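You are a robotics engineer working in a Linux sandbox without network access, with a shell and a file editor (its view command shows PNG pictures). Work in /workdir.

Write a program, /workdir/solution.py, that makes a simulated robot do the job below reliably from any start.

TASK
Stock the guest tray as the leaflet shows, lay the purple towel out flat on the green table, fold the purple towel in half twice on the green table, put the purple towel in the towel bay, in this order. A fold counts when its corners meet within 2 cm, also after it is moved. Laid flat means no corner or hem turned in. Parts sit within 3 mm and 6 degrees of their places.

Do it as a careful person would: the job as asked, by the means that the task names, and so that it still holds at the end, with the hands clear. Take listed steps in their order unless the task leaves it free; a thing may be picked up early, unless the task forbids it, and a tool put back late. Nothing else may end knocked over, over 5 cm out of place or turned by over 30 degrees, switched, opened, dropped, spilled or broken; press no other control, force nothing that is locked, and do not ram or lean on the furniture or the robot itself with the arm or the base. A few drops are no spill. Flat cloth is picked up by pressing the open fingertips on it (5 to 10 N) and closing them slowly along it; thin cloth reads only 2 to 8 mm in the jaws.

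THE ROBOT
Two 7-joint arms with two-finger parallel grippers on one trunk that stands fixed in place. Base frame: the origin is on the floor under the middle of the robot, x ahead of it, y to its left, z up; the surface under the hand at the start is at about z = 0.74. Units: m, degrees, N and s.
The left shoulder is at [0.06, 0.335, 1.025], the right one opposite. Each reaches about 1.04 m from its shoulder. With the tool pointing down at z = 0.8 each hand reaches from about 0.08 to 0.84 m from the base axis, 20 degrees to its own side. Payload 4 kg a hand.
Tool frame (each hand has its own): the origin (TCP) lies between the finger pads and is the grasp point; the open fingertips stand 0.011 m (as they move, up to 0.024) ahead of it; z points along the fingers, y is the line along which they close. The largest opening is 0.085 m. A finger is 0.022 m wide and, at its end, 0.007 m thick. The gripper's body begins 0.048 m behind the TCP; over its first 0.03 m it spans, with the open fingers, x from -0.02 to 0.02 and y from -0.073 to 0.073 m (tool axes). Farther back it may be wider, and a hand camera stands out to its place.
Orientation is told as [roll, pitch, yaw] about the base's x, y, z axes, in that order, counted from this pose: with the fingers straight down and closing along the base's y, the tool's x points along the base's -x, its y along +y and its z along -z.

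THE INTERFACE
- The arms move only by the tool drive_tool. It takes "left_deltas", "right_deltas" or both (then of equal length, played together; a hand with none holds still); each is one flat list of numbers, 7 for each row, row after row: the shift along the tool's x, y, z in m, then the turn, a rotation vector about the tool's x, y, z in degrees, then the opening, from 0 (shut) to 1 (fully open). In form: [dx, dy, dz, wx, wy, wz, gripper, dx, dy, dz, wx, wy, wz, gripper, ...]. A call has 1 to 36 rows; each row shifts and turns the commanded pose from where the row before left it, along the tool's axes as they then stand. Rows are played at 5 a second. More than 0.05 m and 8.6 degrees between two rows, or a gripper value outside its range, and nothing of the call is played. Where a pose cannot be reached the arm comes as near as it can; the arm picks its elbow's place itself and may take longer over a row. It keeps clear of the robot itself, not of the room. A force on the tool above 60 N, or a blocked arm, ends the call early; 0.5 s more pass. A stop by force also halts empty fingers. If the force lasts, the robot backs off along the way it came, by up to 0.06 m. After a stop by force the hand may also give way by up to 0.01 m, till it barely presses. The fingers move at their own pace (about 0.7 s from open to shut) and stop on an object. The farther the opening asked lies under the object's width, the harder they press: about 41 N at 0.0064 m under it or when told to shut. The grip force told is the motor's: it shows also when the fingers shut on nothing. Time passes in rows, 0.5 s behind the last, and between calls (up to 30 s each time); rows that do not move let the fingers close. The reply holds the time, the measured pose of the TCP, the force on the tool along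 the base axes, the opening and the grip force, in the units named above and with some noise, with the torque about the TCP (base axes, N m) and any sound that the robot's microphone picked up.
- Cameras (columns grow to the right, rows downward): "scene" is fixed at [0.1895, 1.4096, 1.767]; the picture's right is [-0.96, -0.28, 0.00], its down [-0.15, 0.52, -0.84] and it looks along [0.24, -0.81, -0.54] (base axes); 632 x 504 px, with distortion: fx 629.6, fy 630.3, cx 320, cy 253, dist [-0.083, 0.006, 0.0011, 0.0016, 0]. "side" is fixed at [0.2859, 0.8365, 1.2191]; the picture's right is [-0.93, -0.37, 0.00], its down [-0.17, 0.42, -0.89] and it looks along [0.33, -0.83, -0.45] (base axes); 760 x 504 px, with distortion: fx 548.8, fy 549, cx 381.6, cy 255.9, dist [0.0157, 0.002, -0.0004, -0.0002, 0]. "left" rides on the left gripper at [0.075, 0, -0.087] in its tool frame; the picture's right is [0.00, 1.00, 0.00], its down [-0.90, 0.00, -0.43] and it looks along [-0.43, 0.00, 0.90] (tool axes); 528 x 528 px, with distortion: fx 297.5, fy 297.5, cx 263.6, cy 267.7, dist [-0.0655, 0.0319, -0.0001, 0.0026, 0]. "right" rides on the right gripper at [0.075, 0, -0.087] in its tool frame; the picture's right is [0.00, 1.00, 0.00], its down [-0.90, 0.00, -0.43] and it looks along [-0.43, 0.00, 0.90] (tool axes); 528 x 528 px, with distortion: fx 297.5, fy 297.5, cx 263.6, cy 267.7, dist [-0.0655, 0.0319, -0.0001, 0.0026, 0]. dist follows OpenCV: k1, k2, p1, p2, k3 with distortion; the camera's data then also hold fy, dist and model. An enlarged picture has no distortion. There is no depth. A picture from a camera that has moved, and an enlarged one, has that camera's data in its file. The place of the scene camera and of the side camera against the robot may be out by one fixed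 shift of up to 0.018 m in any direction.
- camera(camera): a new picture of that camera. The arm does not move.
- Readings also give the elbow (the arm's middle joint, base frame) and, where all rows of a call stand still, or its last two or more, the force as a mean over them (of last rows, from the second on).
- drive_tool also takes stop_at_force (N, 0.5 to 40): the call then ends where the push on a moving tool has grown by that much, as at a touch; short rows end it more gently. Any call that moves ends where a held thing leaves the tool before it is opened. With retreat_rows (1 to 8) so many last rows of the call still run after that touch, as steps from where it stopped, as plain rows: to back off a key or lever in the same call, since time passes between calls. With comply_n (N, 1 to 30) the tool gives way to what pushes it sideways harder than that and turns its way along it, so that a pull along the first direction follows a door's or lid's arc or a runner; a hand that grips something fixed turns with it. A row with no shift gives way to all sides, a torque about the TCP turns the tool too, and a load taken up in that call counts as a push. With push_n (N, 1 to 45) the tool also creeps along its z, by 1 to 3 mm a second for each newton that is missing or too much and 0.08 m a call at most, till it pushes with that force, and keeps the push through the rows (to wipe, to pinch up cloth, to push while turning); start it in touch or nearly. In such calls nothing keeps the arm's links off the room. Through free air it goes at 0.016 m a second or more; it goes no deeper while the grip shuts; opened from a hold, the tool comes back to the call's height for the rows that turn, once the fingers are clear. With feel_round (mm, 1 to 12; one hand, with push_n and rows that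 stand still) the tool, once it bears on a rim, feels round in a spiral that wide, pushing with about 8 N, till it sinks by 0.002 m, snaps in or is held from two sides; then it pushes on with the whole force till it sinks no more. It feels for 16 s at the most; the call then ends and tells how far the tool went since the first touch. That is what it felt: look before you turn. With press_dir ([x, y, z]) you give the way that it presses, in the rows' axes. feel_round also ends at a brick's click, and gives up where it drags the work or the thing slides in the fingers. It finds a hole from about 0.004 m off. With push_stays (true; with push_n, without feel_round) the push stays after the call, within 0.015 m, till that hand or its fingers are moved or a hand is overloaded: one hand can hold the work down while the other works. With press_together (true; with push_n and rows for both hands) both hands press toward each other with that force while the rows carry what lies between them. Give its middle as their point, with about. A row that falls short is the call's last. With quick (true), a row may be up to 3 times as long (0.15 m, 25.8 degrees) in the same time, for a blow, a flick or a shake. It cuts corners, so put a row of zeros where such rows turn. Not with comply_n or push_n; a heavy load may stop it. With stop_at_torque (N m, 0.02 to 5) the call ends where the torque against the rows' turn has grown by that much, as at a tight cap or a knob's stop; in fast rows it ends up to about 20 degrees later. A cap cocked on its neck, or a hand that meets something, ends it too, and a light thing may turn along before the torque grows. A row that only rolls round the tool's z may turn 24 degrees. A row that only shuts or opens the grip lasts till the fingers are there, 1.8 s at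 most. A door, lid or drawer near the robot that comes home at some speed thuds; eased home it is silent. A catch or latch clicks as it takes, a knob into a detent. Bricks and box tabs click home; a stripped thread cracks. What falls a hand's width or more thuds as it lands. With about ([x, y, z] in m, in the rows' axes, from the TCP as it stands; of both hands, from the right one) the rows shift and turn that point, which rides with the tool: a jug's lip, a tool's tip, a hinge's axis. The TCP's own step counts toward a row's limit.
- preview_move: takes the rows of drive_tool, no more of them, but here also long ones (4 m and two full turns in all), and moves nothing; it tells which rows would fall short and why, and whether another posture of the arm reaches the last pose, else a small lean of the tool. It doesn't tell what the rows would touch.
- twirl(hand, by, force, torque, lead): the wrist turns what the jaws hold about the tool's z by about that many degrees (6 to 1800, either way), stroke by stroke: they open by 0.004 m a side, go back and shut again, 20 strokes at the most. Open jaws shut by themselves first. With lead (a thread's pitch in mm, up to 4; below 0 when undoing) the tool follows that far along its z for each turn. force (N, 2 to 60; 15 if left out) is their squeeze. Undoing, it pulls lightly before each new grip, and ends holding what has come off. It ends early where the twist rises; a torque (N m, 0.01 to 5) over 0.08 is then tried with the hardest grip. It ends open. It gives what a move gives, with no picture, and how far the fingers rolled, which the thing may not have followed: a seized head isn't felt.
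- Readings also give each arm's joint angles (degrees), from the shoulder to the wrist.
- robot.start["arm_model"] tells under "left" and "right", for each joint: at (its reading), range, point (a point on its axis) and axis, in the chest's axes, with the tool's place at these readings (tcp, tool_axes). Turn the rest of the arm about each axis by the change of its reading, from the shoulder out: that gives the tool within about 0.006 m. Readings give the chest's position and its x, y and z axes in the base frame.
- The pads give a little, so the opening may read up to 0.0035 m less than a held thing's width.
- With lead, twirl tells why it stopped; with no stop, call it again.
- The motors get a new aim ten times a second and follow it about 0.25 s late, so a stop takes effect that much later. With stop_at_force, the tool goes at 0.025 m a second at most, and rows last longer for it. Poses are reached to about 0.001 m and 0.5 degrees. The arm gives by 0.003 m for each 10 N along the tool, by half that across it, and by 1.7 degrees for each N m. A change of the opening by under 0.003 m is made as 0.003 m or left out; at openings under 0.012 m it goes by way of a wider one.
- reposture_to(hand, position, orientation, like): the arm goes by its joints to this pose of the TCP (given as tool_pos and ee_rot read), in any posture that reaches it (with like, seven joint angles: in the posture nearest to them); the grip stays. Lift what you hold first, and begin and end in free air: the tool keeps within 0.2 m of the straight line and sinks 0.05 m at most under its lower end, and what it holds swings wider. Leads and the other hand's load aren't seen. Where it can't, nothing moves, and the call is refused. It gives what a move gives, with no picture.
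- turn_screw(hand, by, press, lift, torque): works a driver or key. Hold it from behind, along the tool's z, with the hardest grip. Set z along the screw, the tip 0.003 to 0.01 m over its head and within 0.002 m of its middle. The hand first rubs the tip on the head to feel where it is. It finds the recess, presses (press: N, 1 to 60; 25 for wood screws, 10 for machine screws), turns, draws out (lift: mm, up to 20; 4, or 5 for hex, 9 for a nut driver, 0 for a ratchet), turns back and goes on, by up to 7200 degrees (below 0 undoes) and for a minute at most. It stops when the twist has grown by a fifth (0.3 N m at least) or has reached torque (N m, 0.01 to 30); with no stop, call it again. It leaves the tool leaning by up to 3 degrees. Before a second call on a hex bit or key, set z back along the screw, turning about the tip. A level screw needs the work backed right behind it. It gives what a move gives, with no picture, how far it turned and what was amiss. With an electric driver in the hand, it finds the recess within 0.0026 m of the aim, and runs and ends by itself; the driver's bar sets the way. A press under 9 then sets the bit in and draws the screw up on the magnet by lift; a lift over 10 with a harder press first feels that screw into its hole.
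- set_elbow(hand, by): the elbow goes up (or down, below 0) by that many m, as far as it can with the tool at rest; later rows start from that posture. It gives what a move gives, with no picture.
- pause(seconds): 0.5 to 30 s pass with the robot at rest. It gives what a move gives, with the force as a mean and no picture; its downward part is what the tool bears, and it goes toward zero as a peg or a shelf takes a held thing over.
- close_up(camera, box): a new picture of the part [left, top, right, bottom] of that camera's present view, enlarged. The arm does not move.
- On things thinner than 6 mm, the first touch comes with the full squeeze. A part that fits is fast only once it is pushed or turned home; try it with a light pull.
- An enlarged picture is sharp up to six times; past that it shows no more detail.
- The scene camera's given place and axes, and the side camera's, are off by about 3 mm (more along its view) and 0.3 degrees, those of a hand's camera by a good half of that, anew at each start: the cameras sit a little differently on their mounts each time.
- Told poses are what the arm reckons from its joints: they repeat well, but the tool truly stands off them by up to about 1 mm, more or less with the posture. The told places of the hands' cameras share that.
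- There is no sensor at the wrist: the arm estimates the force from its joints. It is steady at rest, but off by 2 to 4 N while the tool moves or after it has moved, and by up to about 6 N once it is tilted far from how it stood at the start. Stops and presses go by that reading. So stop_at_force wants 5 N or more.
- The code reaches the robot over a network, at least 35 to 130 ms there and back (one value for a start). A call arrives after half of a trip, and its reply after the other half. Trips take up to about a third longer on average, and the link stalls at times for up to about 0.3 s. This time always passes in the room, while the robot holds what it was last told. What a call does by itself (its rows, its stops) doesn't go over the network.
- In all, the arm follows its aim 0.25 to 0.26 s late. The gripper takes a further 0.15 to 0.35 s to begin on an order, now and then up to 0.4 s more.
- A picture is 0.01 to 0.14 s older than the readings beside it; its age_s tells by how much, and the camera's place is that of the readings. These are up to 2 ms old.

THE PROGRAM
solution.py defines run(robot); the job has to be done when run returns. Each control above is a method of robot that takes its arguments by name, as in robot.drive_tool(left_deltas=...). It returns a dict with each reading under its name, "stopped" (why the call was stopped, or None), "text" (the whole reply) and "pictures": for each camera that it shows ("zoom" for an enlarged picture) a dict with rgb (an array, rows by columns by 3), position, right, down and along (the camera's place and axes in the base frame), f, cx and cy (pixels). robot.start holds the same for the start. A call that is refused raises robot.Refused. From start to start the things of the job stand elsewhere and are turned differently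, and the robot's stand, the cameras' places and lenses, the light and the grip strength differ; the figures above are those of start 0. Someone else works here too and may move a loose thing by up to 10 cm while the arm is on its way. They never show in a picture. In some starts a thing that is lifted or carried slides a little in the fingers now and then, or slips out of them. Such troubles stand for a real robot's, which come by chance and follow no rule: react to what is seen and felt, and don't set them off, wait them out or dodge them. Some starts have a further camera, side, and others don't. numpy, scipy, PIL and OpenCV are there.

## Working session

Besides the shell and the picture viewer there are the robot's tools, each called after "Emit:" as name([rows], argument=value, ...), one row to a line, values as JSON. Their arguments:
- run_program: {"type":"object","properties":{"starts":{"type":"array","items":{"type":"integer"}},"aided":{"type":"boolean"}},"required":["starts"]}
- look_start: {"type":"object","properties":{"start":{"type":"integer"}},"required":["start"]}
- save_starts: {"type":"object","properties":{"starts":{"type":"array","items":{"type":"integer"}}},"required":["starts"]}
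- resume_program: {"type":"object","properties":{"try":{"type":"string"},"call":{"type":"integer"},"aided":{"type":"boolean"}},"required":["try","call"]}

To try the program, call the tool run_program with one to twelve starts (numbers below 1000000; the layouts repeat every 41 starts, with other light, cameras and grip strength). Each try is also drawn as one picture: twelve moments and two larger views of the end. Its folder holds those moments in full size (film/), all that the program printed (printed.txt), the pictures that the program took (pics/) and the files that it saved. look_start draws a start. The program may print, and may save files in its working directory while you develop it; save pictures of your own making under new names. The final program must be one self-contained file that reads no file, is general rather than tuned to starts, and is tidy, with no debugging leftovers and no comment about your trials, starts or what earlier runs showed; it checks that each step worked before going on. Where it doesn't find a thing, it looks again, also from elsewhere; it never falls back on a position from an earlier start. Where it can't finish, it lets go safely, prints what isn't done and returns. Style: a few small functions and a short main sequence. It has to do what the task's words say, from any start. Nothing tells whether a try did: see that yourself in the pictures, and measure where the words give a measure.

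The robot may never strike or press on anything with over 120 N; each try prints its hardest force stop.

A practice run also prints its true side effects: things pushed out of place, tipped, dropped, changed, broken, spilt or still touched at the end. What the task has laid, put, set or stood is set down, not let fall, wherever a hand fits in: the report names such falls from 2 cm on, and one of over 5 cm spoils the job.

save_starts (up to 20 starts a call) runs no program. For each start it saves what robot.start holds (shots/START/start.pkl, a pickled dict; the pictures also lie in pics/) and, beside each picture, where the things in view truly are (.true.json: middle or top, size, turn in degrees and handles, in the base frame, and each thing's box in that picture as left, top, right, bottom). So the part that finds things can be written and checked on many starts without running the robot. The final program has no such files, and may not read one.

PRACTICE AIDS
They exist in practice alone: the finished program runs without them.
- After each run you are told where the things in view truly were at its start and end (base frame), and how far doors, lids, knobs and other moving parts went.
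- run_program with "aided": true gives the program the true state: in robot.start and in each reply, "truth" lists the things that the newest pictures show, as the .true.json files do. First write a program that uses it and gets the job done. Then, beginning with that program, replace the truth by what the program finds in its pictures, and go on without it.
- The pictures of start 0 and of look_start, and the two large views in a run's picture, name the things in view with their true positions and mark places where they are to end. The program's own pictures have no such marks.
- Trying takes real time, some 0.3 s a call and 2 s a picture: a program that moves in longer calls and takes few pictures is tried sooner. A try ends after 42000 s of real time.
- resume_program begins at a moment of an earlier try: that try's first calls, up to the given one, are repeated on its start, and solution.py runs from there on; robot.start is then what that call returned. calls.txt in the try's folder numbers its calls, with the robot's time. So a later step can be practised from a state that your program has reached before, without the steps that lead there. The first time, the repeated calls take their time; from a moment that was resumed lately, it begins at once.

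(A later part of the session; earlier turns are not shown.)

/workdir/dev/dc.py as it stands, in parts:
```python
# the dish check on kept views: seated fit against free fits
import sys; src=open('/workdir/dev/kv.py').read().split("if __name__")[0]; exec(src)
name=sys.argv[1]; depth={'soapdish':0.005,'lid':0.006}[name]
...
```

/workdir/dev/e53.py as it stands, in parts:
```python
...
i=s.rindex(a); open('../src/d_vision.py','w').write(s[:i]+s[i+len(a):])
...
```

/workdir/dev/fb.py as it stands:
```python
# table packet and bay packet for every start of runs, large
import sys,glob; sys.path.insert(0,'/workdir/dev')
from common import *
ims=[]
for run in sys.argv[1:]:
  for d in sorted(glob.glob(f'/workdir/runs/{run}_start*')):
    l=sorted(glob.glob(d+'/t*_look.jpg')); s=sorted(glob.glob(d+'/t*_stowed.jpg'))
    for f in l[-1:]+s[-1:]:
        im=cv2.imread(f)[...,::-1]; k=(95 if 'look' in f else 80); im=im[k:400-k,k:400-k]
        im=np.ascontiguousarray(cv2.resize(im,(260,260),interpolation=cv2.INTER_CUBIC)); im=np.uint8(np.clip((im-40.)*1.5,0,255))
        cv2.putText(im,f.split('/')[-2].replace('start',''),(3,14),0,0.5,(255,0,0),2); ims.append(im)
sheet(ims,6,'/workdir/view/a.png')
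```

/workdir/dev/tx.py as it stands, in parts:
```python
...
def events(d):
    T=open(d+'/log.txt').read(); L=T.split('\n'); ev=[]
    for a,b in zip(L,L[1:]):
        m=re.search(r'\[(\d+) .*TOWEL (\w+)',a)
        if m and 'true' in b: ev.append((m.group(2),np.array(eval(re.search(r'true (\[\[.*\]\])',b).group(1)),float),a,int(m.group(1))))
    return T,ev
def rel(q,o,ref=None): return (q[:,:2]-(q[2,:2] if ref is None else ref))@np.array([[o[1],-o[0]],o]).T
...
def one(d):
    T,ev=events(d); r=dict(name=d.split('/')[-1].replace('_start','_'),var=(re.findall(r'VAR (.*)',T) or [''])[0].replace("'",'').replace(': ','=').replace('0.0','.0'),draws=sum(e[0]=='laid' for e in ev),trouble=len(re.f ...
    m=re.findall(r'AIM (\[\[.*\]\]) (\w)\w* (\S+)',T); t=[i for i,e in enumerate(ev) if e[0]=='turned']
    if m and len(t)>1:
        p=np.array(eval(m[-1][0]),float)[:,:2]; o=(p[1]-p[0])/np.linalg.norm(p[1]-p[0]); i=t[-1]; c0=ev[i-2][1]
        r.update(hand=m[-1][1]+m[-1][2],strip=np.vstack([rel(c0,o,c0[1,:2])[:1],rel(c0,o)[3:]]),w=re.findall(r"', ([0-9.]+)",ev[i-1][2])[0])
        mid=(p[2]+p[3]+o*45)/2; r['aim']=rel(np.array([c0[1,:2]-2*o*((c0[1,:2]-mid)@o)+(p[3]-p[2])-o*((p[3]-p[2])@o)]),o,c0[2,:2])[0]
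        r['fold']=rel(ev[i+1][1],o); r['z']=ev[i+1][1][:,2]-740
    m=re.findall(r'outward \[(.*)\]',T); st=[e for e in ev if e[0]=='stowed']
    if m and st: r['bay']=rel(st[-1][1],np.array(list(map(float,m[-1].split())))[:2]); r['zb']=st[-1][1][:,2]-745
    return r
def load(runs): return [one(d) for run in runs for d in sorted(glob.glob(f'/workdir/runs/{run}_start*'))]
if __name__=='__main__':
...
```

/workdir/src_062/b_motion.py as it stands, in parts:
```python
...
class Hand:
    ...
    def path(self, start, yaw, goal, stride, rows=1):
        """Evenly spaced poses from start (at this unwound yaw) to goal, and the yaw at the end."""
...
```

Emit:
run_program(starts=[15,10,35,40,26,24,38], aided=true)

```text
start 15: the program ran to its end; ended at 205 s after 88 calls; force stops 0; side effects: none; picture: runs/064_start15/film.png
truly, at the start (base frame, m): guest tray middle [0.744, -0.578, 0.753], turned 39.0 degrees; green rinsing cup middle [0.608, 0.287, 0.784], turned -90.0 degrees; green cup lid middle [0.518, 0.288, 0.761], turned -90.0 degrees; shampoo bottle middle [0.687, 0.171, 0.79], turned -90.0 degrees; body wash bottle middle [0.617, 0.172, 0.79], turned -90.0 degrees; white soap dish middle [0.407, 0.177, 0.754], turned 158.0 degrees; yellow soap bar middle [0.432, 0.306, 0.759], turned -104.0 degrees; toothbrush box middle [0.693, 0.306, 0.827], turned -90.0 degrees; toothbrush box middle [0.692, 0.246, 0.827], turned -90.0 degrees; purple towel middle [0.582, -0.121, 0.754], its own corners [[0.709, 0.002, 0.743], [0.462, 0.048, 0.744], [0.468, -0.244, 0.743], [0.666, -0.294, 0.758]], 62% lying open; green table top [0.77, -0.1, 0.74], turned -90.0 degrees; towel bay top [0.788, -0.633, 0.745], turned 39.0 degrees
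truly, at the end (base frame, m): guest tray middle [0.744, -0.578, 0.753], turned 39.0 degrees; green rinsing cup middle [0.608, 0.287, 0.784], turned -90.0 degrees; green cup lid middle [0.518, 0.288, 0.761], turned -90.0 degrees; shampoo bottle middle [0.687, 0.171, 0.79], turned -90.0 degrees; body wash bottle middle [0.617, 0.172, 0.79], turned -90.0 degrees; white soap dish middle [0.407, 0.177, 0.754], turned 158.0 degrees; yellow soap bar middle [0.432, 0.306, 0.759], turned -104.0 degrees; toothbrush box middle [0.693, 0.306, 0.827], turned -90.0 degrees; toothbrush box middle [0.692, 0.246, 0.827], turned -90.0 degrees; purple towel middle [0.772, -0.631, 0.76], its own corners [[0.783, -0.752, 0.752], [0.775, -0.75, 0.758], [0.621, -0.623, 0.766], [0.778, -0.744, 0.748]], 34% lying open; green table top [0.77, -0.1, 0.74], turned -90.0 degrees; towel bay top [0.788, -0.633, 0.745], turned 39.0 degrees; grey parts board middle [0.572, 0.232, 0.753], turned -90.0 degrees
Trouble: the towel lies over the wall of the bay
Trouble: the towel lies over the wall of the bay
Stopped (too many attempts). Not done: put the towel in the bay

start 10: the program ran to its end; ended at 171 s after 76 calls; force stops 0; side effects: none; picture: runs/064_start10/film.png
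truly, at the start (base frame, m): guest tray middle [0.731, -0.587, 0.753], turned 29.0 degrees; green rinsing cup middle [0.409, 0.241, 0.784], turned 68.0 degrees; green cup lid middle [0.501, 0.226, 0.761], turned -89.0 degrees; shampoo bottle middle [0.674, 0.116, 0.79], turned -89.0 degrees; body wash bottle middle [0.604, 0.114, 0.79], turned -89.0 degrees; white soap dish middle [0.42, 0.127, 0.756], turned -46.0 degrees; yellow soap bar middle [0.524, 0.127, 0.759], turned -89.0 degrees; toothbrush box middle [0.675, 0.251, 0.827], turned -89.0 degrees; toothbrush box middle [0.677, 0.191, 0.827], turned -89.0 degrees; purple towel middle [0.646, -0.116, 0.754], its own corners [[0.778, 0.001, 0.743], [0.534, 0.058, 0.744], [0.526, -0.233, 0.743], [0.722, -0.293, 0.758]], 63% lying open; green table top [0.77, -0.15, 0.74], turned -90.0 degrees; towel bay top [0.765, -0.649, 0.745], turned 29.0 degrees; grey parts board middle [0.557, 0.173, 0.753], turned -89.0 degrees
truly, at the end (base frame, m): guest tray middle [0.731, -0.587, 0.753], turned 29.0 degrees; green rinsing cup middle [0.409, 0.241, 0.784], turned 68.0 degrees; green cup lid middle [0.501, 0.226, 0.761], turned -89.0 degrees; shampoo bottle middle [0.674, 0.116, 0.79], turned -89.0 degrees; body wash bottle middle [0.604, 0.114, 0.79], turned -89.0 degrees; white soap dish middle [0.42, 0.127, 0.756], turned -46.0 degrees; yellow soap bar middle [0.524, 0.127, 0.759], turned -89.0 degrees; toothbrush box middle [0.675, 0.251, 0.827], turned -89.0 degrees; toothbrush box middle [0.677, 0.191, 0.827], turned -89.0 degrees; purple towel middle [0.766, -0.656, 0.757], its own corners [[0.73, -0.761, 0.758], [0.723, -0.75, 0.767], [0.735, -0.759, 0.748], [0.732, -0.756, 0.753]], 27% lying open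; green table top [0.77, -0.15, 0.74], turned -90.0 degrees; towel bay top [0.765, -0.649, 0.745], turned 29.0 degrees; grey parts board middle [0.557, 0.173, 0.753], turned -89.0 degrees

start 35: the program ran to its end; ended at 158 s after 73 calls; force stops 0; side effects: none; picture: runs/064_start35/film.png
truly, at the start (base frame, m): guest tray middle [0.745, -0.462, 0.753], turned 106.0 degrees; green rinsing cup middle [0.412, 0.356, 0.784], turned -70.0 degrees; green cup lid middle [0.499, 0.355, 0.761], turned -87.0 degrees; shampoo bottle middle [0.675, 0.248, 0.79], turned -87.0 degrees; body wash bottle middle [0.605, 0.245, 0.79], turned -87.0 degrees; white soap dish middle [0.434, 0.249, 0.756], turned 37.0 degrees; yellow soap bar middle [0.524, 0.256, 0.759], turned -87.0 degrees; toothbrush box middle [0.673, 0.383, 0.827], turned -87.0 degrees; toothbrush box middle [0.676, 0.323, 0.827], turned -87.0 degrees; purple towel middle [0.568, -0.036, 0.754], its own corners [[0.662, 0.114, 0.743], [0.411, 0.1, 0.744], [0.486, -0.182, 0.743], [0.69, -0.184, 0.758]], 63% lying open; green table top [0.77, -0.05, 0.74], turned -90.0 degrees; towel bay top [0.812, -0.442, 0.745], turned 106.0 degrees; grey parts board middle [0.557, 0.303, 0.753], turned -87.0 degrees
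truly, at the end (base frame, m): guest tray middle [0.745, -0.462, 0.753], turned 106.0 degrees; green rinsing cup middle [0.412, 0.356, 0.784], turned -70.0 degrees; green cup lid middle [0.499, 0.355, 0.761], turned -87.0 degrees; shampoo bottle middle [0.675, 0.248, 0.79], turned -87.0 degrees; body wash bottle middle [0.605, 0.245, 0.79], turned -87.0 degrees; white soap dish middle [0.434, 0.249, 0.756], turned 37.0 degrees; yellow soap bar middle [0.524, 0.256, 0.759], turned -87.0 degrees; toothbrush box middle [0.673, 0.383, 0.827], turned -87.0 degrees; toothbrush box middle [0.676, 0.323, 0.827], turned -87.0 degrees; purple towel middle [0.812, -0.448, 0.758], its own corners [[0.758, -0.55, 0.75], [0.76, -0.546, 0.758], [0.747, -0.516, 0.748], [0.759, -0.539, 0.748]], 28% lying open; green table top [0.77, -0.05, 0.74], turned -90.0 degrees; towel bay top [0.812, -0.442, 0.745], turned 106.0 degrees; grey parts board middle [0.557, 0.303, 0.753], turned -87.0 degrees
truly, parts that move: brown carton back bottom flap turns from 90 (shut) to 0 (open) degrees: 0 at the start, 0 to 0 on the way, 0 at the end; brown carton right bottom flap turns from 90 (shut) to 0 (open) degrees: -0 at the start, -0 to -0 on the way, -0 at the end; brown carton front bottom flap turns from 90 (shut) to 0 (open) degrees: 0 at the start, 0 to 0 on the way, 0 at the end; brown carton left bottom flap turns from 90 (shut) to 0 (open) degrees: 0 at the start, 0 to 0 on the way, 0 at the end

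start 40: the program ran to its end; ended at 168 s after 76 calls; force stops 0; side effects: none; picture: runs/064_start40/film.png
truly, at the start (base frame, m): guest tray middle [0.732, -0.438, 0.753], turned 105.0 degrees; green rinsing cup middle [0.605, 0.321, 0.784], turned -92.0 degrees; green cup lid middle [0.429, 0.354, 0.761], turned -147.0 degrees; shampoo bottle middle [0.682, 0.204, 0.79], turned -92.0 degrees; body wash bottle middle [0.612, 0.206, 0.79], turned -92.0 degrees; white soap dish middle [0.413, 0.214, 0.755], turned -24.0 degrees; yellow soap bar middle [0.532, 0.223, 0.759], turned -92.0 degrees; toothbrush box middle [0.691, 0.338, 0.827], turned -92.0 degrees; toothbrush box middle [0.689, 0.278, 0.827], turned -92.0 degrees; purple towel middle [0.633, -0.009, 0.754], its own corners [[0.771, 0.102, 0.743], [0.523, 0.167, 0.75], [0.508, -0.121, 0.743], [0.7, -0.189, 0.758]], 62% lying open; green table top [0.77, -0.05, 0.74], turned -90.0 degrees; towel bay top [0.8, -0.42, 0.745], turned 105.0 degrees; grey parts board middle [0.568, 0.267, 0.753], turned -92.0 degrees
truly, at the end (base frame, m): guest tray middle [0.732, -0.438, 0.753], turned 105.0 degrees; green rinsing cup middle [0.605, 0.321, 0.784], turned -92.0 degrees; green cup lid middle [0.429, 0.354, 0.761], turned -147.0 degrees; shampoo bottle middle [0.682, 0.204, 0.79], turned -92.0 degrees; body wash bottle middle [0.612, 0.206, 0.79], turned -92.0 degrees; white soap dish middle [0.413, 0.214, 0.755], turned -24.0 degrees; yellow soap bar middle [0.532, 0.223, 0.759], turned -92.0 degrees; toothbrush box middle [0.691, 0.338, 0.827], turned -92.0 degrees; toothbrush box middle [0.689, 0.278, 0.827], turned -92.0 degrees; purple towel middle [0.805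, -0.428, 0.759], its own corners [[0.735, -0.51, 0.756], [0.736, -0.516, 0.764], [0.743, -0.514, 0.748], [0.747, -0.513, 0.754]], 26% lying open; green table top [0.77, -0.05, 0.74], turned -90.0 degrees; towel bay top [0.8, -0.42, 0.745], turned 105.0 degrees; grey parts board middle [0.568, 0.267, 0.753], turned -92.0 degrees

start 26: the program ran to its end; ended at 168 s after 76 calls; force stops 0; side effects: none; picture: runs/064_start26/film.png
truly, at the start (base frame, m): guest tray middle [0.502, -0.534, 0.753], turned -32.0 degrees; green rinsing cup middle [0.453, 0.31, 0.784], turned -90.0 degrees; green cup lid middle [0.363, 0.311, 0.761], turned -90.0 degrees; shampoo bottle middle [0.532, 0.194, 0.79], turned -90.0 degrees; body wash bottle middle [0.462, 0.195, 0.79], turned -90.0 degrees; white soap dish middle [0.27, 0.297, 0.756], turned 31.0 degrees; yellow soap bar middle [0.301, 0.146, 0.758], turned -143.0 degrees; toothbrush box middle [0.538, 0.329, 0.827], turned -90.0 degrees; toothbrush box middle [0.538, 0.269, 0.827], turned -90.0 degrees; purple towel middle [0.475, -0.119, 0.754], its own corners [[0.584, 0.02, 0.743], [0.333, 0.032, 0.744], [0.378, -0.256, 0.743], [0.581, -0.279, 0.758]], 63% lying open; green table top [0.62, -0.1, 0.74], turned -90.0 degrees; towel bay top [0.465, -0.593, 0.745], turned -32.0 degrees; grey parts board middle [0.418, 0.255, 0.753], turned -90.0 degrees
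truly, at the end (base frame, m): guest tray middle [0.502, -0.534, 0.753], turned -32.0 degrees; green rinsing cup middle [0.453, 0.31, 0.784], turned -90.0 degrees; green cup lid middle [0.363, 0.311, 0.761], turned -90.0 degrees; shampoo bottle middle [0.532, 0.194, 0.79], turned -90.0 degrees; body wash bottle middle [0.462, 0.195, 0.79], turned -90.0 degrees; white soap dish middle [0.27, 0.297, 0.756], turned 31.0 degrees; yellow soap bar middle [0.301, 0.146, 0.758], turned -143.0 degrees; toothbrush box middle [0.538, 0.329, 0.827], turned -90.0 degrees; toothbrush box middle [0.538, 0.269, 0.827], turned -90.0 degrees; purple towel middle [0.458, -0.6, 0.758], its own corners [[0.349, -0.625, 0.758], [0.355, -0.622, 0.767], [0.354, -0.62, 0.748], [0.357, -0.626, 0.753]], 27% lying open; green table top [0.62, -0.1, 0.74], turned -90.0 degrees; towel bay top [0.465, -0.593, 0.745], turned -32.0 degrees; grey parts board middle [0.418, 0.255, 0.753], turned -90.0 degrees

start 24: the program ran to its end; ended at 163 s after 73 calls; force stops 0; side effects: none; picture: runs/064_start24/film.png
truly, at the start (base frame, m): guest tray middle [0.671, -0.319, 0.753], turned -96.0 degrees; green rinsing cup middle [0.656, 0.382, 0.784], turned -88.0 degrees; green cup lid middle [0.566, 0.379, 0.761], turned -88.0 degrees; shampoo bottle middle [0.74, 0.269, 0.79], turned -88.0 degrees; body wash bottle middle [0.67, 0.267, 0.79], turned -88.0 degrees; white soap dish middle [0.454, 0.365, 0.754], turned 130.0 degrees; yellow soap bar middle [0.487, 0.259, 0.759], turned 75.0 degrees; toothbrush box middle [0.741, 0.404, 0.827], turned -88.0 degrees; toothbrush box middle [0.742, 0.344, 0.827], turned -88.0 degrees; purple towel middle [0.626, 0.012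, 0.754], its own corners [[0.787, 0.085, 0.743], [0.571, 0.213, 0.744], [0.476, -0.063, 0.743], [0.645, -0.178, 0.758]], 63% lying open; green table top [0.82, 0.0, 0.74], turned -90.0 degrees; towel bay top [0.601, -0.311, 0.745], turned -96.0 degrees; grey parts board middle [0.623, 0.326, 0.753], turned -88.0 degrees
truly, at the end (base frame, m): guest tray middle [0.671, -0.319, 0.753], turned -96.0 degrees; green rinsing cup middle [0.656, 0.382, 0.784], turned -88.0 degrees; green cup lid middle [0.566, 0.379, 0.761], turned -88.0 degrees; shampoo bottle middle [0.74, 0.269, 0.79], turned -88.0 degrees; body wash bottle middle [0.67, 0.267, 0.79], turned -88.0 degrees; white soap dish middle [0.454, 0.365, 0.754], turned 130.0 degrees; yellow soap bar middle [0.487, 0.259, 0.759], turned 75.0 degrees; toothbrush box middle [0.741, 0.404, 0.827], turned -88.0 degrees; toothbrush box middle [0.742, 0.344, 0.827], turned -88.0 degrees; purple towel middle [0.599, -0.318, 0.757], its own corners [[0.507, -0.381, 0.757], [0.507, -0.362, 0.766], [0.51, -0.378, 0.748], [0.508, -0.373, 0.753]], 27% lying open; green table top [0.82, 0.0, 0.74], turned -90.0 degrees; towel bay top [0.601, -0.311, 0.745], turned -96.0 degrees; grey parts board middle [0.623, 0.326, 0.753], turned -88.0 degrees
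truly, parts that move: brown carton front bottom flap turns from 90 (shut) to 0 (open) degrees: 0 at the start, 0 to 0 on the way, 0 at the end; brown carton back bottom flap turns from 90 (shut) to 0 (open) degrees: 0 at the start, 0 to 0 on the way, 0 at the end; brown carton right bottom flap turns from 90 (shut) to 0 (open) degrees: -0 at the start, -0 to -0 on the way, -0 at the end; brown carton left bottom flap turns from 90 (shut) to 0 (open) degrees: 0 at the start, 0 to 0 on the way, 0 at the end

start 38: the program ran to its end; ended at 151 s after 73 calls; force stops 0; side effects: none; picture: runs/064_start38/film.png
truly, at the start (base frame, m): guest tray middle [0.478, -0.4, 0.753], turned -85.0 degrees; green rinsing cup middle [0.506, 0.326, 0.784], turned -90.0 degrees; green cup lid middle [0.416, 0.326, 0.761], turned -90.0 degrees; shampoo bottle middle [0.586, 0.211, 0.79], turned -90.0 degrees; body wash bottle middle [0.322, 0.388, 0.783], turned 103.0 degrees; white soap dish middle [0.327, 0.226, 0.756], turned 54.0 degrees; yellow soap bar middle [0.436, 0.226, 0.759], turned -90.0 degrees; toothbrush box middle [0.591, 0.346, 0.827], turned -90.0 degrees; toothbrush box middle [0.591, 0.286, 0.827], turned -90.0 degrees; purple towel middle [0.471, -0.061, 0.754], its own corners [[0.574, 0.082, 0.743], [0.323, 0.085, 0.744], [0.379, -0.202, 0.743], [0.583, -0.217, 0.758]], 62% lying open; green table top [0.67, -0.05, 0.74], turned -90.0 degrees; towel bay top [0.408, -0.406, 0.745], turned -85.0 degrees; grey parts board middle [0.471, 0.271, 0.753], turned -90.0 degrees; leaflet middle [0.808, -0.073, 0.873], turned -97.0 degrees
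truly, at the end (base frame, m): guest tray middle [0.478, -0.4, 0.753], turned -85.0 degrees; green rinsing cup middle [0.506, 0.326, 0.784], turned -90.0 degrees; green cup lid middle [0.416, 0.326, 0.761], turned -90.0 degrees; shampoo bottle middle [0.586, 0.211, 0.79], turned -90.0 degrees; body wash bottle middle [0.322, 0.388, 0.783], turned 103.0 degrees; white soap dish middle [0.327, 0.226, 0.756], turned 54.0 degrees; yellow soap bar middle [0.436, 0.226, 0.759], turned -90.0 degrees; toothbrush box middle [0.591, 0.346, 0.827], turned -90.0 degrees; toothbrush box middle [0.591, 0.286, 0.827], turned -90.0 degrees; purple towel middle [0.405, -0.409, 0.758], its own corners [[0.334, -0.493, 0.757], [0.335, -0.486, 0.766], [0.327, -0.48, 0.748], [0.327, -0.489, 0.753]], 27% lying open; green table top [0.67, -0.05, 0.74], turned -90.0 degrees; towel bay top [0.408, -0.406, 0.745], turned -85.0 degrees; grey parts board middle [0.471, 0.271, 0.753], turned -90.0 degrees
```

```bash
cd /workdir && python3 dev/tx.py 064; python3 dev/ext.py 064; grep -h "stow options" runs/064_start*/log.txt | cut -c1-200; sed -n '/stow options/,$p' runs/064_start15/log.txt | cut -c1-250 | head -22;  sed -n '/stow options/,$p' runs/064_start35/log.txt | cut -c1-250 | head -22; python3 dev/fb.py 064
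```

```text
064_10  d2 T0 r1  AB,DC  -6,  9   2, -8 | aim   2,  5 | ABD   6,  8   5, -2   6, -6 zB 22 [14 14] | bay   5, -1   6,-14   1, -4 zB 22 [14 14] 
064_15  d2 T2 r1  AB,DC   0, 16  -5, -6 | aim  -4,  7 | ABD  -1, 10   0,  7  -3, -5 zB 20 [15 15] | bay -36,204 -32,197 -38,194 zB 13 [199 206] 
064_24  d2 T0 l1  AB,DC   1,  7   2, -6 | aim   0,  6 | ABD   6,  8   2, -4   5, -6 zB 21 [14 14] | bay   3,  3   4,-16   2, -5 zB 21 [19 19] 
064_26  d2 T0 r1  AB,DC  -4, 13  -4, -4 | aim  -2, 12 | ABD   1, 11  -1,  7  -2, -3 zB 24 [14 14] | bay   2,  7  -2,  1  -6,  4 zB 22 [ 8  8] 
064_35  d2 T0 r1  AB,DC   2,  9  -7,  3 | aim  -6, 12 | ABD   2, 21  -5, 17  -3,  3 zB 19 [18 21] | bay   1, 36  -2, 32  -4, 26 zB 13 [32 35] 
064_38  d2 T0 l1  AB,DC   4, 16   1, -2 | aim  -6, 12 | ABD  -3,  6  -3, -1   3, -1 zB 23 [ 9  9] | bay  -5, 14  -7,  7   1,  9 zB 21 [ 9 14] 
064_40  d2 T0 r1  AB,DC  -4, 15  -7, -2 | aim   0,  7 | ABD   0,  6   0, 12  -4, -2 zB 23 [12 14] | bay   6, -6   7,  0  -4,  0 zB 19 [12 12] 
064_start10   r 769 out   80 spine  -76 sides  -89   80 [[73, -90], [89, 69], [-65, 80], [-84, -81]] [[78, -85], [65, -85], [79, -80], [75, -81]]
064_start15   r 785 out   87 spine -146 sides -127   87 [[75, -89], [95, 45], [-60, 72], [-128, -107]] [[86, -81], [79, -86], [-117, -118], [77, -80]]
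064_start24   r 541 out   94 spine  -86 sides  -84   78 [[75, -91], [96, 64], [-55, 87], [-86, -72]] [[75, -90], [56, -91], [72, -87], [67, -89]]
064_start26   r 480 out   86 spine  -66 sides  -92   84 [[82, -86], [80, 76], [-61, 79], [-76, -84]] [[83, -87], [77, -83], [76, -85], [80, -79]]
064_start35   r 757 out   97 spine  -87 sides  -85   77 [[80, -83], [99, 71], [-61, 70], [-87, -84]] [[83, -84], [80, -81], [47, -83], [73, -80]]
064_start38   r 354 out   88 spine  -87 sides  -82   78 [[74, -81], [75, 72], [-57, 84], [-86, -77]] [[76, -85], [69, -83], [62, -90], [71, -91]]
064_start40   r 744 out   97 spine  -85 sides  -82   81 [[73, -92], [98, 74], [-55, 90], [-87, -74]] [[66, -88], [72, -89], [72, -82], [73, -78]]
[64 136 384] stow options [-0.0073, -0.0144, -0.0183, 0.0022, -0.0084, -0.0125, -0.0094, 0.0053] [[0, 0], [0, 0], [0, -9], [0, -24], [0, -24]]
[61 144 401] stow options [-1.0205, -1.0183, -1.0308, -1.0, -0.0211, -0.0134, -0.0197, 0.0045] [[0, -4], [0, 0], [0, -9], [0, -24], [0, -24]]
[61 128 397] stow options [0.002, -0.0078, -0.001, 0.0002, 0.0083, 0.0016, -0.0006, 0.0058] [[0, 9], [0, 9], [0, 9], [0, -24], [0, -24]]
[64 133 395] stow options [-0.9904, -0.9895, -0.9913, -0.9906, -0.9888, -0.994, -0.9871, -0.9853] [[0, 9], [0, 9], [0, 9], [0, -24], [0, -24]]
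[61 123 389] stow options [-1.0253, -1.0134, -1.0234, -1.0001, -0.0281, -0.0046, 0.0044, 0.0028] [[5, 4], [5, 4], [11, 9], [0, -24], [0, -24]]
[61 119 371] stow options [-0.9892, -0.9959, -0.9925, -0.9948, -0.9849, -0.9919, -0.995, -0.987] [[0, 9], [0, 9], [0, 9], [0, -24], [0, -24]]
[64 131 404] stow options [-1.0234, -1.0102, -1.0243, -1.0047, -0.0248, -0.003, 0.0059, 0.0041] [[5, 9], [5, 9], [5, 4], [0, -25], [0, -25]]
[61 144 401] stow options [-1.0205, -1.0183, -1.0308, -1.0, -0.0211, -0.0134, -0.0197, 0.0045] [[0, -4], [0, 0], [0, -9], [0, -24], [0, -24]]
[64 151 408] shown 493 0.95
[66 156 437] TOWEL pinched [('right', 0.0101, 'G42.2', [-0.6, -3.5, 6.7], array([ 0.4493, -0.2013,  0.7744]), np.float64(0.0611), [-10.4, 40.6, -19.1, 117.6, -20.4, 22.5, 13.2])]
[66 156 437]    true [[405, -215, 758], [400, -211, 801], [406, -213, 752], [405, -209, 759]] 0.22 0.801
[67 159 460] TOWEL lifted 
[67 159 460]    true [[406, -112, 896], [402, -99, 939], [400, -103, 886], [404, -107, 894]] 0.13 0.939
[68 165 493] TOWEL over 
[68 165 493]    true [[694, -603, 905], [666, -579, 945], [592, -585, 763], [692, -604, 899]] 0.19 0.945
[69 169 521] TOWEL in (0.0089, 38.6, [1.5, 2.5, 0.4])
[69 169 521]    true [[760, -708, 788], [720, -668, 812], [621, -621, 766], [760, -710, 782]] 0.28 0.817
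[70 172 534] TOWEL let go 
[70 172 534]    true [[783, -752, 752], [775, -750, 758], [621, -623, 766], [778, -744, 748]] 0.34 0.782
[70 172 534] bay [ 787.1 -633.4  745. ] yaw 38.6 tilt 0.0 outward [ 0.66 -0.75  0.  ]
[72 178 540] tray 0.58 [ 744.  -579.3  739.4] yaw 38.6 tilt 0.0 moved [6, -6]
[72 178 540] TOWEL stowed [[802, -540], [622, -608], [770, -749], [884, -675]] [192 204 136 158] 0.0314
[72 178 540]    true [[783, -752, 752], [775, -750, 758], [621, -623, 766], [778, -744, 748]] 0.34 0.782
[72 178 540] in bay [-123, -94, -5] [80, 151, -5]
[72 178 540] Trouble: Trouble('the towel lies over the wall of the bay')
[84 193 560] update tray 0.59 [ 744.1 -580.1  737.5] yaw 38.5 tilt 0.1
[84 193 561] update board 0.68 [571.9 232.1 738.4] yaw 89.4 tilt 0.2
[84 193 562] update cup 1.02 [607.3 285.8 747.7] yaw -8.5 tilt 0.9
[84 193 562] update lid 1.03 [517.6 287.7 748.9] yaw -0.2 tilt 1.3
[61 123 389] stow options [-1.0253, -1.0134, -1.0234, -1.0001, -0.0281, -0.0046, 0.0044, 0.0028] [[5, 4], [5, 4], [11, 9], [0, -24], [0, -24]]
[64 130 395] shown 507 0.99
[66 135 422] TOWEL pinched [('right', 0.0107, 'G38.8', [0.0, -4.6, 6.7], array([ 0.4497, -0.2063,  0.775 ]), np.float64(0.0609), [-11.8, 40.7, -20.1, 117.6, -18.3, 22.6, 12.1])]
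[66 135 422]    true [[397, -208, 761], [405, -212, 781], [402, -202, 756], [404, -202, 761]] 0.23 0.801
[67 138 444] TOWEL lifted 
[67 138 444]    true [[398, -96, 901], [407, -101, 923], [400, -95, 891], [405, -93, 898]] 0.12 0.939
[68 143 469] TOWEL over 
[68 143 469]    true [[721, -367, 901], [729, -370, 923], [724, -371, 895], [726, -362, 897]] 0.12 0.945
[69 147 496] TOWEL in (0.0095, 33.9, [1.6, 1.4, 0.9])
[69 147 496]    true [[748, -502, 778], [752, -488, 803], [747, -514, 749], [751, -501, 772]] 0.23 0.813
[70 150 506] TOWEL let go 
[70 150 506]    true [[758, -550, 750], [760, -546, 758], [747, -516, 748], [759, -539, 748]] 0.28 0.781
[70 150 506] bay [ 810.1 -443.5  745. ] yaw 106.6 tilt 0.0 outward [ 0.33 -0.94  0.  ]
[72 155 512] tray 0.88 [ 743.  -464.   740.5] yaw 106.6 tilt 0.2 moved [-1, -5]
[72 155 512] TOWEL stowed [[857, -362], [701, -389], [758, -547], [911, -514]] [158 168 156 160] 0.027
[72 155 512]    true [[758, -550, 750], [760, -546, 758], [747, -516, 748], [759, -539, 748]] 0.28 0.781
[72 155 512] in bay [-94, -82, -5] [84, 90, -5]
[73 158 514] end
```

View /workdir/view/a.png

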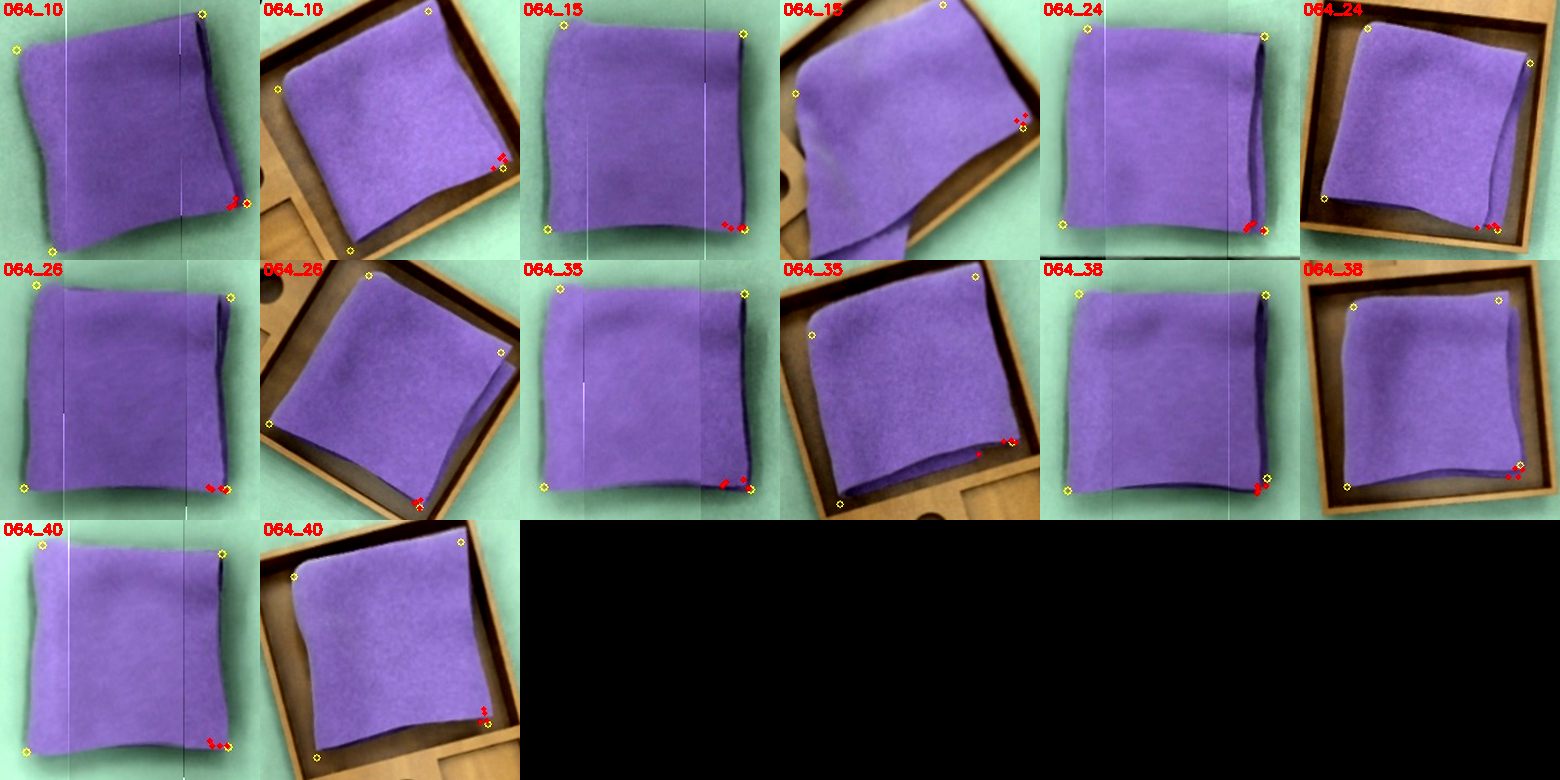

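```bash
cd /workdir && cat > dev/pw.py <<'E'
# stow pinch width against what the layers did
import sys,re,glob,numpy as np
sys.path.insert(0,'/workdir/dev')
from tx import *
rows=[]
for run in sys.argv[1:]:
  for d in sorted(glob.glob(f'/workdir/runs/{run}_start*')):
    T=open(d+'/log.txt').read()
    for m in re.findall(r'REP (\(.*\)) #',T):
        name,o,before,pinched,laid,after,w=eval(m); o=np.array(o)
        b,a=rel(np.array(before,float),o),rel(np.array(after,float),o)
        rows.append((w,d.split('/')[-1].replace('start','')+name,'',b[:,1],a[:,1],np.array(pinched)[:,2]-740))
    try: r=one(d)
    except Exception as e: continue
    if 'bay' not in r or 'fold' not in r: continue
    T,ev=events(d); i=[k for k,e in enumerate(ev) if e[0]=='lifted']
    if not i: continue
    p=ev[i[-1]-1]; w=float(re.findall(r"', ([0-9.]+)",p[2])[0]); g=re.findall(r"G([0-9.]+)",p[2])[0]; w2=re.findall(r"TOWEL in \(([0-9.]+)",T)
    rows.append((w,r['name'],'G%s in %s'%(g,w2 and w2[-1]),r['fold'][:,1],r['bay'][:,1],p[1][:,2]-740))
for w,n,g,b,a,z in sorted(rows,key=lambda r:r[0]): print('%.4f'%w,n.ljust(9),g.ljust(18),'before ABD',np.int32(b[[0,1,3]]),'change',np.int32((a-b)[[0,1,3]]),'z',np.int32(z))
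E
python3 dev/pw.py 055 056 060 063 064
```

```text
0.0101 064_15    G42.2 in 0.0089    before ABD [ 9  6 -5] change [193 189 199] z [18 61 12 19]
0.0107 064_35    G38.8 in 0.0095    before ABD [21 16  2] change [14 15 22] z [21 41 16 21]
0.0112 060_5d                       before ABD [3 9 1] change [ 3  4 10] z [23 32  9 18]
0.0117 060_21o                      before ABD [-21 -40   1] change [ -6 -11  -5] z [40 35 11 16]
0.0119 060_32o                      before ABD [8 3 0] change [-2 -3  7] z [37 62 13 19]
0.0119 060_32a                      before ABD [5 0 6] change [ 1 -3  2] z [32 65  8 24]
0.0119 060_32o                      before ABD [ -2 -22  -1] change [ -9 -13  -2] z [45 51 15 22]
0.0120 056_343   G45.7 in 0.0112    before ABD [19  6  0] change [-20 -24  -5] z [22 65 14 16]
0.0120 060_0a                       before ABD [-1 -4  7] change [ -8 -10   0] z [55 64 13 18]
0.0121 060_21d                      before ABD [-11 -21   0] change [ 0 -5  1] z [48 57 11 15]
0.0121 060_21a                      before ABD [-11 -25   1] change [-10 -17  -1] z [49 54  7 11]
0.0123 060_2a                       before ABD [ 4 -2 -4] change [4 1 5] z [31 65 12 27]
0.0124 056_358   G45.7 in 0.0109    before ABD [10 10  5] change [-1 -7  6] z [31 43  9 24]
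0.0124 056_362   G43.2 in 0.0112    before ABD [ 5  1 -2] change [-4 -1  6] z [27 67 11 23]
0.0124 060_0b                       before ABD [7 4 1] change [-6 -6  2] z [33 72 16 28]
0.0124 060_0o                       before ABD [ -9 -15   8] change [ 0 -2  2] z [39 48  8 14]
0.0125 055_6     G44.8 in 0.011     before ABD [9 3 2] change [-5  0  6] z [26 70 13 23]
0.0125 060_38b                      before ABD [ 3 -9  7] change [-25 -29  -9] z [52 60 11 13]
0.0125 063_6     G47.3 in 0.011     before ABD [ 6 -1 -1] change [0 2 8] z [33 68 14 28]
0.0126 063_11    G48.0 in 0.0111    before ABD [12  0 -3] change [-2  1  8] z [30 67 12 28]
0.0127 055_9     G38.4 in 0.0117    before ABD [ 4  3 -3] change [-6 -8  6] z [33 69 15 28]
0.0127 060_38a                      before ABD [ 6  0 -1] change [-2 -2  6] z [30 65 10 26]
0.0127 060_38d                      before ABD [ 4 -2  4] change [-1  0  2] z [31 63 14 24]
0.0127 060_38o                      before ABD [ 4 -3  6] change [ 0 -6  1] z [53 54 12 18]
0.0127 063_15    G43.0 in 0.0115    before ABD [ 7  3 -4] change [ -7 -10   6] z [26 61 13 28]
0.0127 063_3     G39.8 in 0.012     before ABD [ 8 -2 -6] change [ -5 -11   0] z [30 64  9 23]
0.0127 064_10    G40.1 in 0.0116    before ABD [ 7 -2 -6] change [ -8 -11   2] z [36 64  6 24]
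0.0127 064_26    G41.4 in 0.0112    before ABD [11  6 -3] change [-4 -5  6] z [20 62 10 23]
0.0128 055_18    G36.9 in 0.0116    before ABD [6 7 0] change [ 0 -1  7] z [37 42 14 30]
0.0128 056_339   G35.1 in 0.0116    before ABD [ 5  1 -4] change [-29 -28 -30] z [29 68 13 26]
0.0128 056_364   G41.1 in 0.0115    before ABD [13 11  1] change [-10 -13   4] z [29 43 16 29]
0.0128 060_0b                       before ABD [ -9 -18  10] change [-4 -7  0] z [49 57 12 13]
0.0128 060_32d                      before ABD [ 8 -4  9] change [ -3 -10  -1] z [29 61 12 17]
0.0128 060_5o                       before ABD [ 8  6 10] change [-1 -3  1] z [21 52  9  7]
0.0128 060_5d                       before ABD [ -5 -14   6] change [ -7 -12  -1] z [47 56  8 12]
0.0128 064_24    G37.5 in 0.0116    before ABD [ 8 -3 -5] change [ -4 -11   1] z [30 61  4 21]
0.0129 055_19    G42.7 in 0.0115    before ABD [9 4 0] change [ 2  0 10] z [30 44 15 27]
0.0129 060_2o                       before ABD [ 9 -2  2] change [-2 -7  3] z [32 58 11 26]
0.0129 060_2b                       before ABD [ 7 -9  5] change [1 0 5] z [28 59 14 16]
0.0129 060_21o                      before ABD [8 1 0] change [-13 -12  -3] z [34 60 10 25]
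0.0129 060_21b                      before ABD [-3 -9 -1] change [-10 -14   0] z [34 60  9 23]
0.0129 064_40    G41.7 in 0.0116    before ABD [ 5 11 -2] change [-12 -12   2] z [30 39 13 22]
0.0131 055_1     G39.8 in 0.0115    before ABD [ 8  5 -4] change [ 3 -2  6] z [22 58 11 23]
0.0131 056_352   G36.5 in 0.0115    before ABD [13  6 -4] change [-10  -8  -4] z [21 66  7 24]
0.0132 055_16    G40.7 in 0.0116    before ABD [11  9  3] change [-3 -6  4] z [34 50 15 29]
0.0132 056_335   G42.6 in 0.0115    before ABD [5 1 0] change [ 0 -1  5] z [29 63 14 23]
0.0132 060_5a                       before ABD [ 8 12 11] change [ 0 -5 -1] z [24 31 13 10]
0.0132 063_40    G42.2 in 0.0112    before ABD [19 20  1] change [ -6 -10   9] z [15 27  8 19]
0.0132 064_38    G37.6 in 0.0116    before ABD [ 6  0 -1] change [7 8 9] z [34 65 17 30]
0.0135 063_35    G37.7 in 0.0115    before ABD [18 15  3] change [-6 -5 -6] z [19 34 13 24]
0.0136 055_17    G42.0 in 0.0115    before ABD [12  5 -5] change [-13 -10  -5] z [17 59  6 24]
0.0136 060_0d                       before ABD [ 0 -2  3] change [-2  0  2] z [38 64 11 16]
0.0136 060_2d                       before ABD [  8 -10  10] change [ 1 -1  4] z [40 52 13 14]
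0.0136 060_32b                      before ABD [  4 -14   7] change [ -9 -10  -9] z [24 54  9 12]
0.0136 060_5b                       before ABD [ 6  3 12] change [-12 -18  -5] z [52 68 14 13]
0.0137 063_10    G37.6 in 0.0123    before ABD [14 10  1] change [-14 -16   0] z [28 40 14 25]
0.0140 060_2a                       before ABD [  8 -12  14] change [-1 -4  2] z [56 50 11  9]
```

```bash
cd /workdir; for d in runs/055_start* runs/056_start* runs/063_start* runs/064_start*; do echo -n "$d "; grep "TOWEL pinched" $d/log.txt | tail -1 | sed 's/.*pinched//' | cut -c1-170; done; grep -n "" runs/064_start15/calls.txt | sed -n '62,70p' | cut -c1-200
```

```text
runs/055_start1  [('right', 0.0131, 'G39.8', [-3.3, -2.1, 8.0], array([ 0.3443, -0.2019,  0.7766]), np.float64(0.0607), [-19.2, 38.2, -31.9, 136.1, -5.0, 7.8, -1.6])]
runs/055_start16  [('right', 0.0132, 'G40.7', [1.7, -2.9, 7.6], array([ 0.4167, -0.0154,  0.7761]), np.float64(0.061), [24.3, 40.7, -7.8, 112.4, -37.0, 21.5, 7.2])]
runs/055_start17  [('right', 0.0136, 'G42.0', [-1.0, -1.5, 5.8], array([ 0.4476, -0.2139,  0.7742]), np.float64(0.0611), [-7.7, 39.4, -12.5, 118.4, -30.7, 24.5, 24.6])]
runs/055_start18  [('right', 0.0128, 'G36.9', [-0.2, -2.9, 7.5], array([ 0.4551, -0.0371,  0.7764]), np.float64(0.0609), [21.2, 41.9, -6.1, 108.0, -33.6, 25.3, 5.0])]
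runs/055_start19  [('right', 0.0129, 'G42.7', [-1.3, -1.1, 7.3], array([ 0.4012, -0.1687,  0.7776]), np.float64(0.0608), [-6.1, 37.9, -20.8, 125.6, -26.2, 15.9, 14.7])]
runs/055_start6  [('right', 0.0125, 'G44.8', [0.2, -2.3, 7.0], array([ 0.3529, -0.1905,  0.7767]), np.float64(0.0614), [-14.5, 37.4, -28.0, 135.1, -24.6, 8.0, 15.6])]
runs/055_start9  [('right', 0.0127, 'G38.4', [-1.7, -2.7, 7.6], array([ 0.4631, -0.1823,  0.7774]), np.float64(0.0599), [7.4, 39.1, 2.3, 115.2, -45.1, 31.0, 33.5])]
runs/056_start335  [('right', 0.0132, 'G42.6', [-0.5, -3.1, 6.8], array([ 0.4673, -0.1928,  0.7737]), np.float64(0.0614), [-11.7, 42.9, -22.9, 113.4, -11.6, 24.5, 5.8])]
runs/056_start339  [('right', 0.0128, 'G35.1', [-1.0, -0.1, 7.5], array([ 0.3533, -0.1821,  0.7762]), np.float64(0.0608), [-2.8, 34.8, -14.2, 135.0, -58.1, 13.8, 46.7])]
runs/056_start343  [('right', 0.012, 'G45.7', [1.2, -2.7, 7.8], array([ 0.4513, -0.2074,  0.7763]), np.float64(0.0604), [-9.2, 40.0, -16.0, 117.0, -24.4, 24.7, 19.1])]
runs/056_start352  [('right', 0.0131, 'G36.5', [-1.2, -0.7, 7.3], array([ 0.4921, -0.1093,  0.7757]), np.float64(0.0607), [5.0, 43.6, -14.8, 106.4, -20.1, 26.6, 2.3])]
runs/056_start358  [('right', 0.0124, 'G45.7', [0.5, -1.8, 8.2], array([ 0.4478, -0.1742,  0.7748]), np.float64(0.0612), [-2.9, 39.5, -14.2, 118.4, -30.5, 21.3, 17.1])]
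runs/056_start362  [('right', 0.0124, 'G43.2', [-0.8, -0.3, 7.5], array([ 0.4543, -0.1188,  0.7764]), np.float64(0.0608), [6.6, 40.4, -11.9, 114.2, -30.5, 23.1, 12.3])]
runs/056_start364  [('right', 0.0128, 'G41.1', [-0.7, -3.0, 7.6], array([ 0.4631, -0.2062,  0.7772]), np.float64(0.0602), [-5.6, 39.9, -11.4, 115.0, -28.6, 27.1, 22.2])]
runs/063_start10  [('right', 0.0137, 'G37.6', [-0.9, -2.7, 6.2], array([ 0.4999, -0.2656,  0.7765]), np.float64(0.0594), [-17.8, 45.2, -19.3, 103.5, -9.5, 37.6, 20.5])]
runs/063_start11  [('right', 0.0126, 'G48.0', [-0.3, -3.0, 6.2], array([ 0.356 , -0.1846,  0.7764]), np.float64(0.0609), [3.5, 33.9, -5.0, 135.1, -67.1, 18.7, 56.4])]
runs/063_start15  [('right', 0.0127, 'G43.0', [1.0, 0.7, 9.3], array([ 0.4496, -0.2024,  0.7767]), np.float64(0.0612), [-8.4, 39.6, -16.0, 118.2, -26.0, 22.8, 18.0])]
runs/063_start3  [('right', 0.0127, 'G39.8', [-1.6, -1.6, 8.0], array([ 0.3509, -0.2276,  0.7769]), np.float64(0.0606), [-15.6, 35.1, -19.7, 136.8, -48.5, 11.6, 43.6])]
runs/063_start35  [('right', 0.0135, 'G37.7', [1.2, -3.6, 6.6], array([ 0.4516, -0.2004,  0.7756]), np.float64(0.0607), [-10.2, 40.7, -19.2, 116.7, -19.2, 23.7, 13.6])]
runs/063_start40  [('right', 0.0132, 'G42.2', [-0.3, -2.5, 7.5], array([ 0.4647, -0.183 ,  0.7746]), np.float64(0.0606), [-10.2, 43.0, -23.0, 112.6, -10.2, 25.6, 6.0])]
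runs/063_start6  [('right', 0.0125, 'G47.3', [0.1, -2.2, 5.3], array([ 0.3492, -0.1882,  0.7757]), np.float64(0.0611), [-15.9, 38.1, -30.7, 135.9, -13.5, 6.1, 2.3])]
runs/064_start10  [('right', 0.0127, 'G40.1', [-1.9, -2.8, 5.9], array([ 0.5115, -0.2717,  0.7754]), np.float64(0.0609), [-20.2, 47.5, -23.1, 99.9, -3.5, 40.5, 18.6])]
runs/064_start15  [('right', 0.0101, 'G42.2', [-0.6, -3.5, 6.7], array([ 0.4493, -0.2013,  0.7744]), np.float64(0.0611), [-10.4, 40.6, -19.1, 117.6, -20.4, 22.5, 13.2])]
runs/064_start24  [('right', 0.0128, 'G37.5', [-2.1, -1.9, 5.3], array([ 0.4902, -0.1025,  0.7761]), np.float64(0.0612), [13.3, 42.3, -3.9, 106.8, -34.6, 29.2, 12.2])]
runs/064_start26  [('right', 0.0127, 'G41.4', [0.1, -2.2, 6.1], array([ 0.3245, -0.1649,  0.777 ]), np.float64(0.0608), [-11.0, 37.5, -31.7, 139.6, -31.4, 1.2, 15.1])]
runs/064_start35  [('right', 0.0107, 'G38.8', [0.0, -4.6, 6.7], array([ 0.4497, -0.2063,  0.775 ]), np.float64(0.0609), [-11.8, 40.7, -20.1, 117.6, -18.3, 22.6, 12.1])]
runs/064_start38  [('right', 0.0132, 'G37.6', [0.9, -3.5, 5.0], array([ 0.3618, -0.1354,  0.7747]), np.float64(0.0598), [-4.7, 38.9, -28.5, 130.3, -10.9, 8.8, -5.0])]
runs/064_start40  [('right', 0.0129, 'G41.7', [1.2, -2.1, 7.0], array([ 0.456 , -0.1793,  0.7775]), np.float64(0.0599), [-8.9, 41.2, -21.6, 115.9, -15.6, 22.4, 6.3])]
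62:62 147.5 s drive_tool
63:63 151.0 s drive_tool
64:64 151.1 s camera
65:65 152.3 s drive_tool
66:66 156.2 s drive_tool
67:67 159.4 s drive_tool
68:68 164.9 s drive_tool
69:69 168.8 s drive_tool
70:70 171.9 s drive_tool
```

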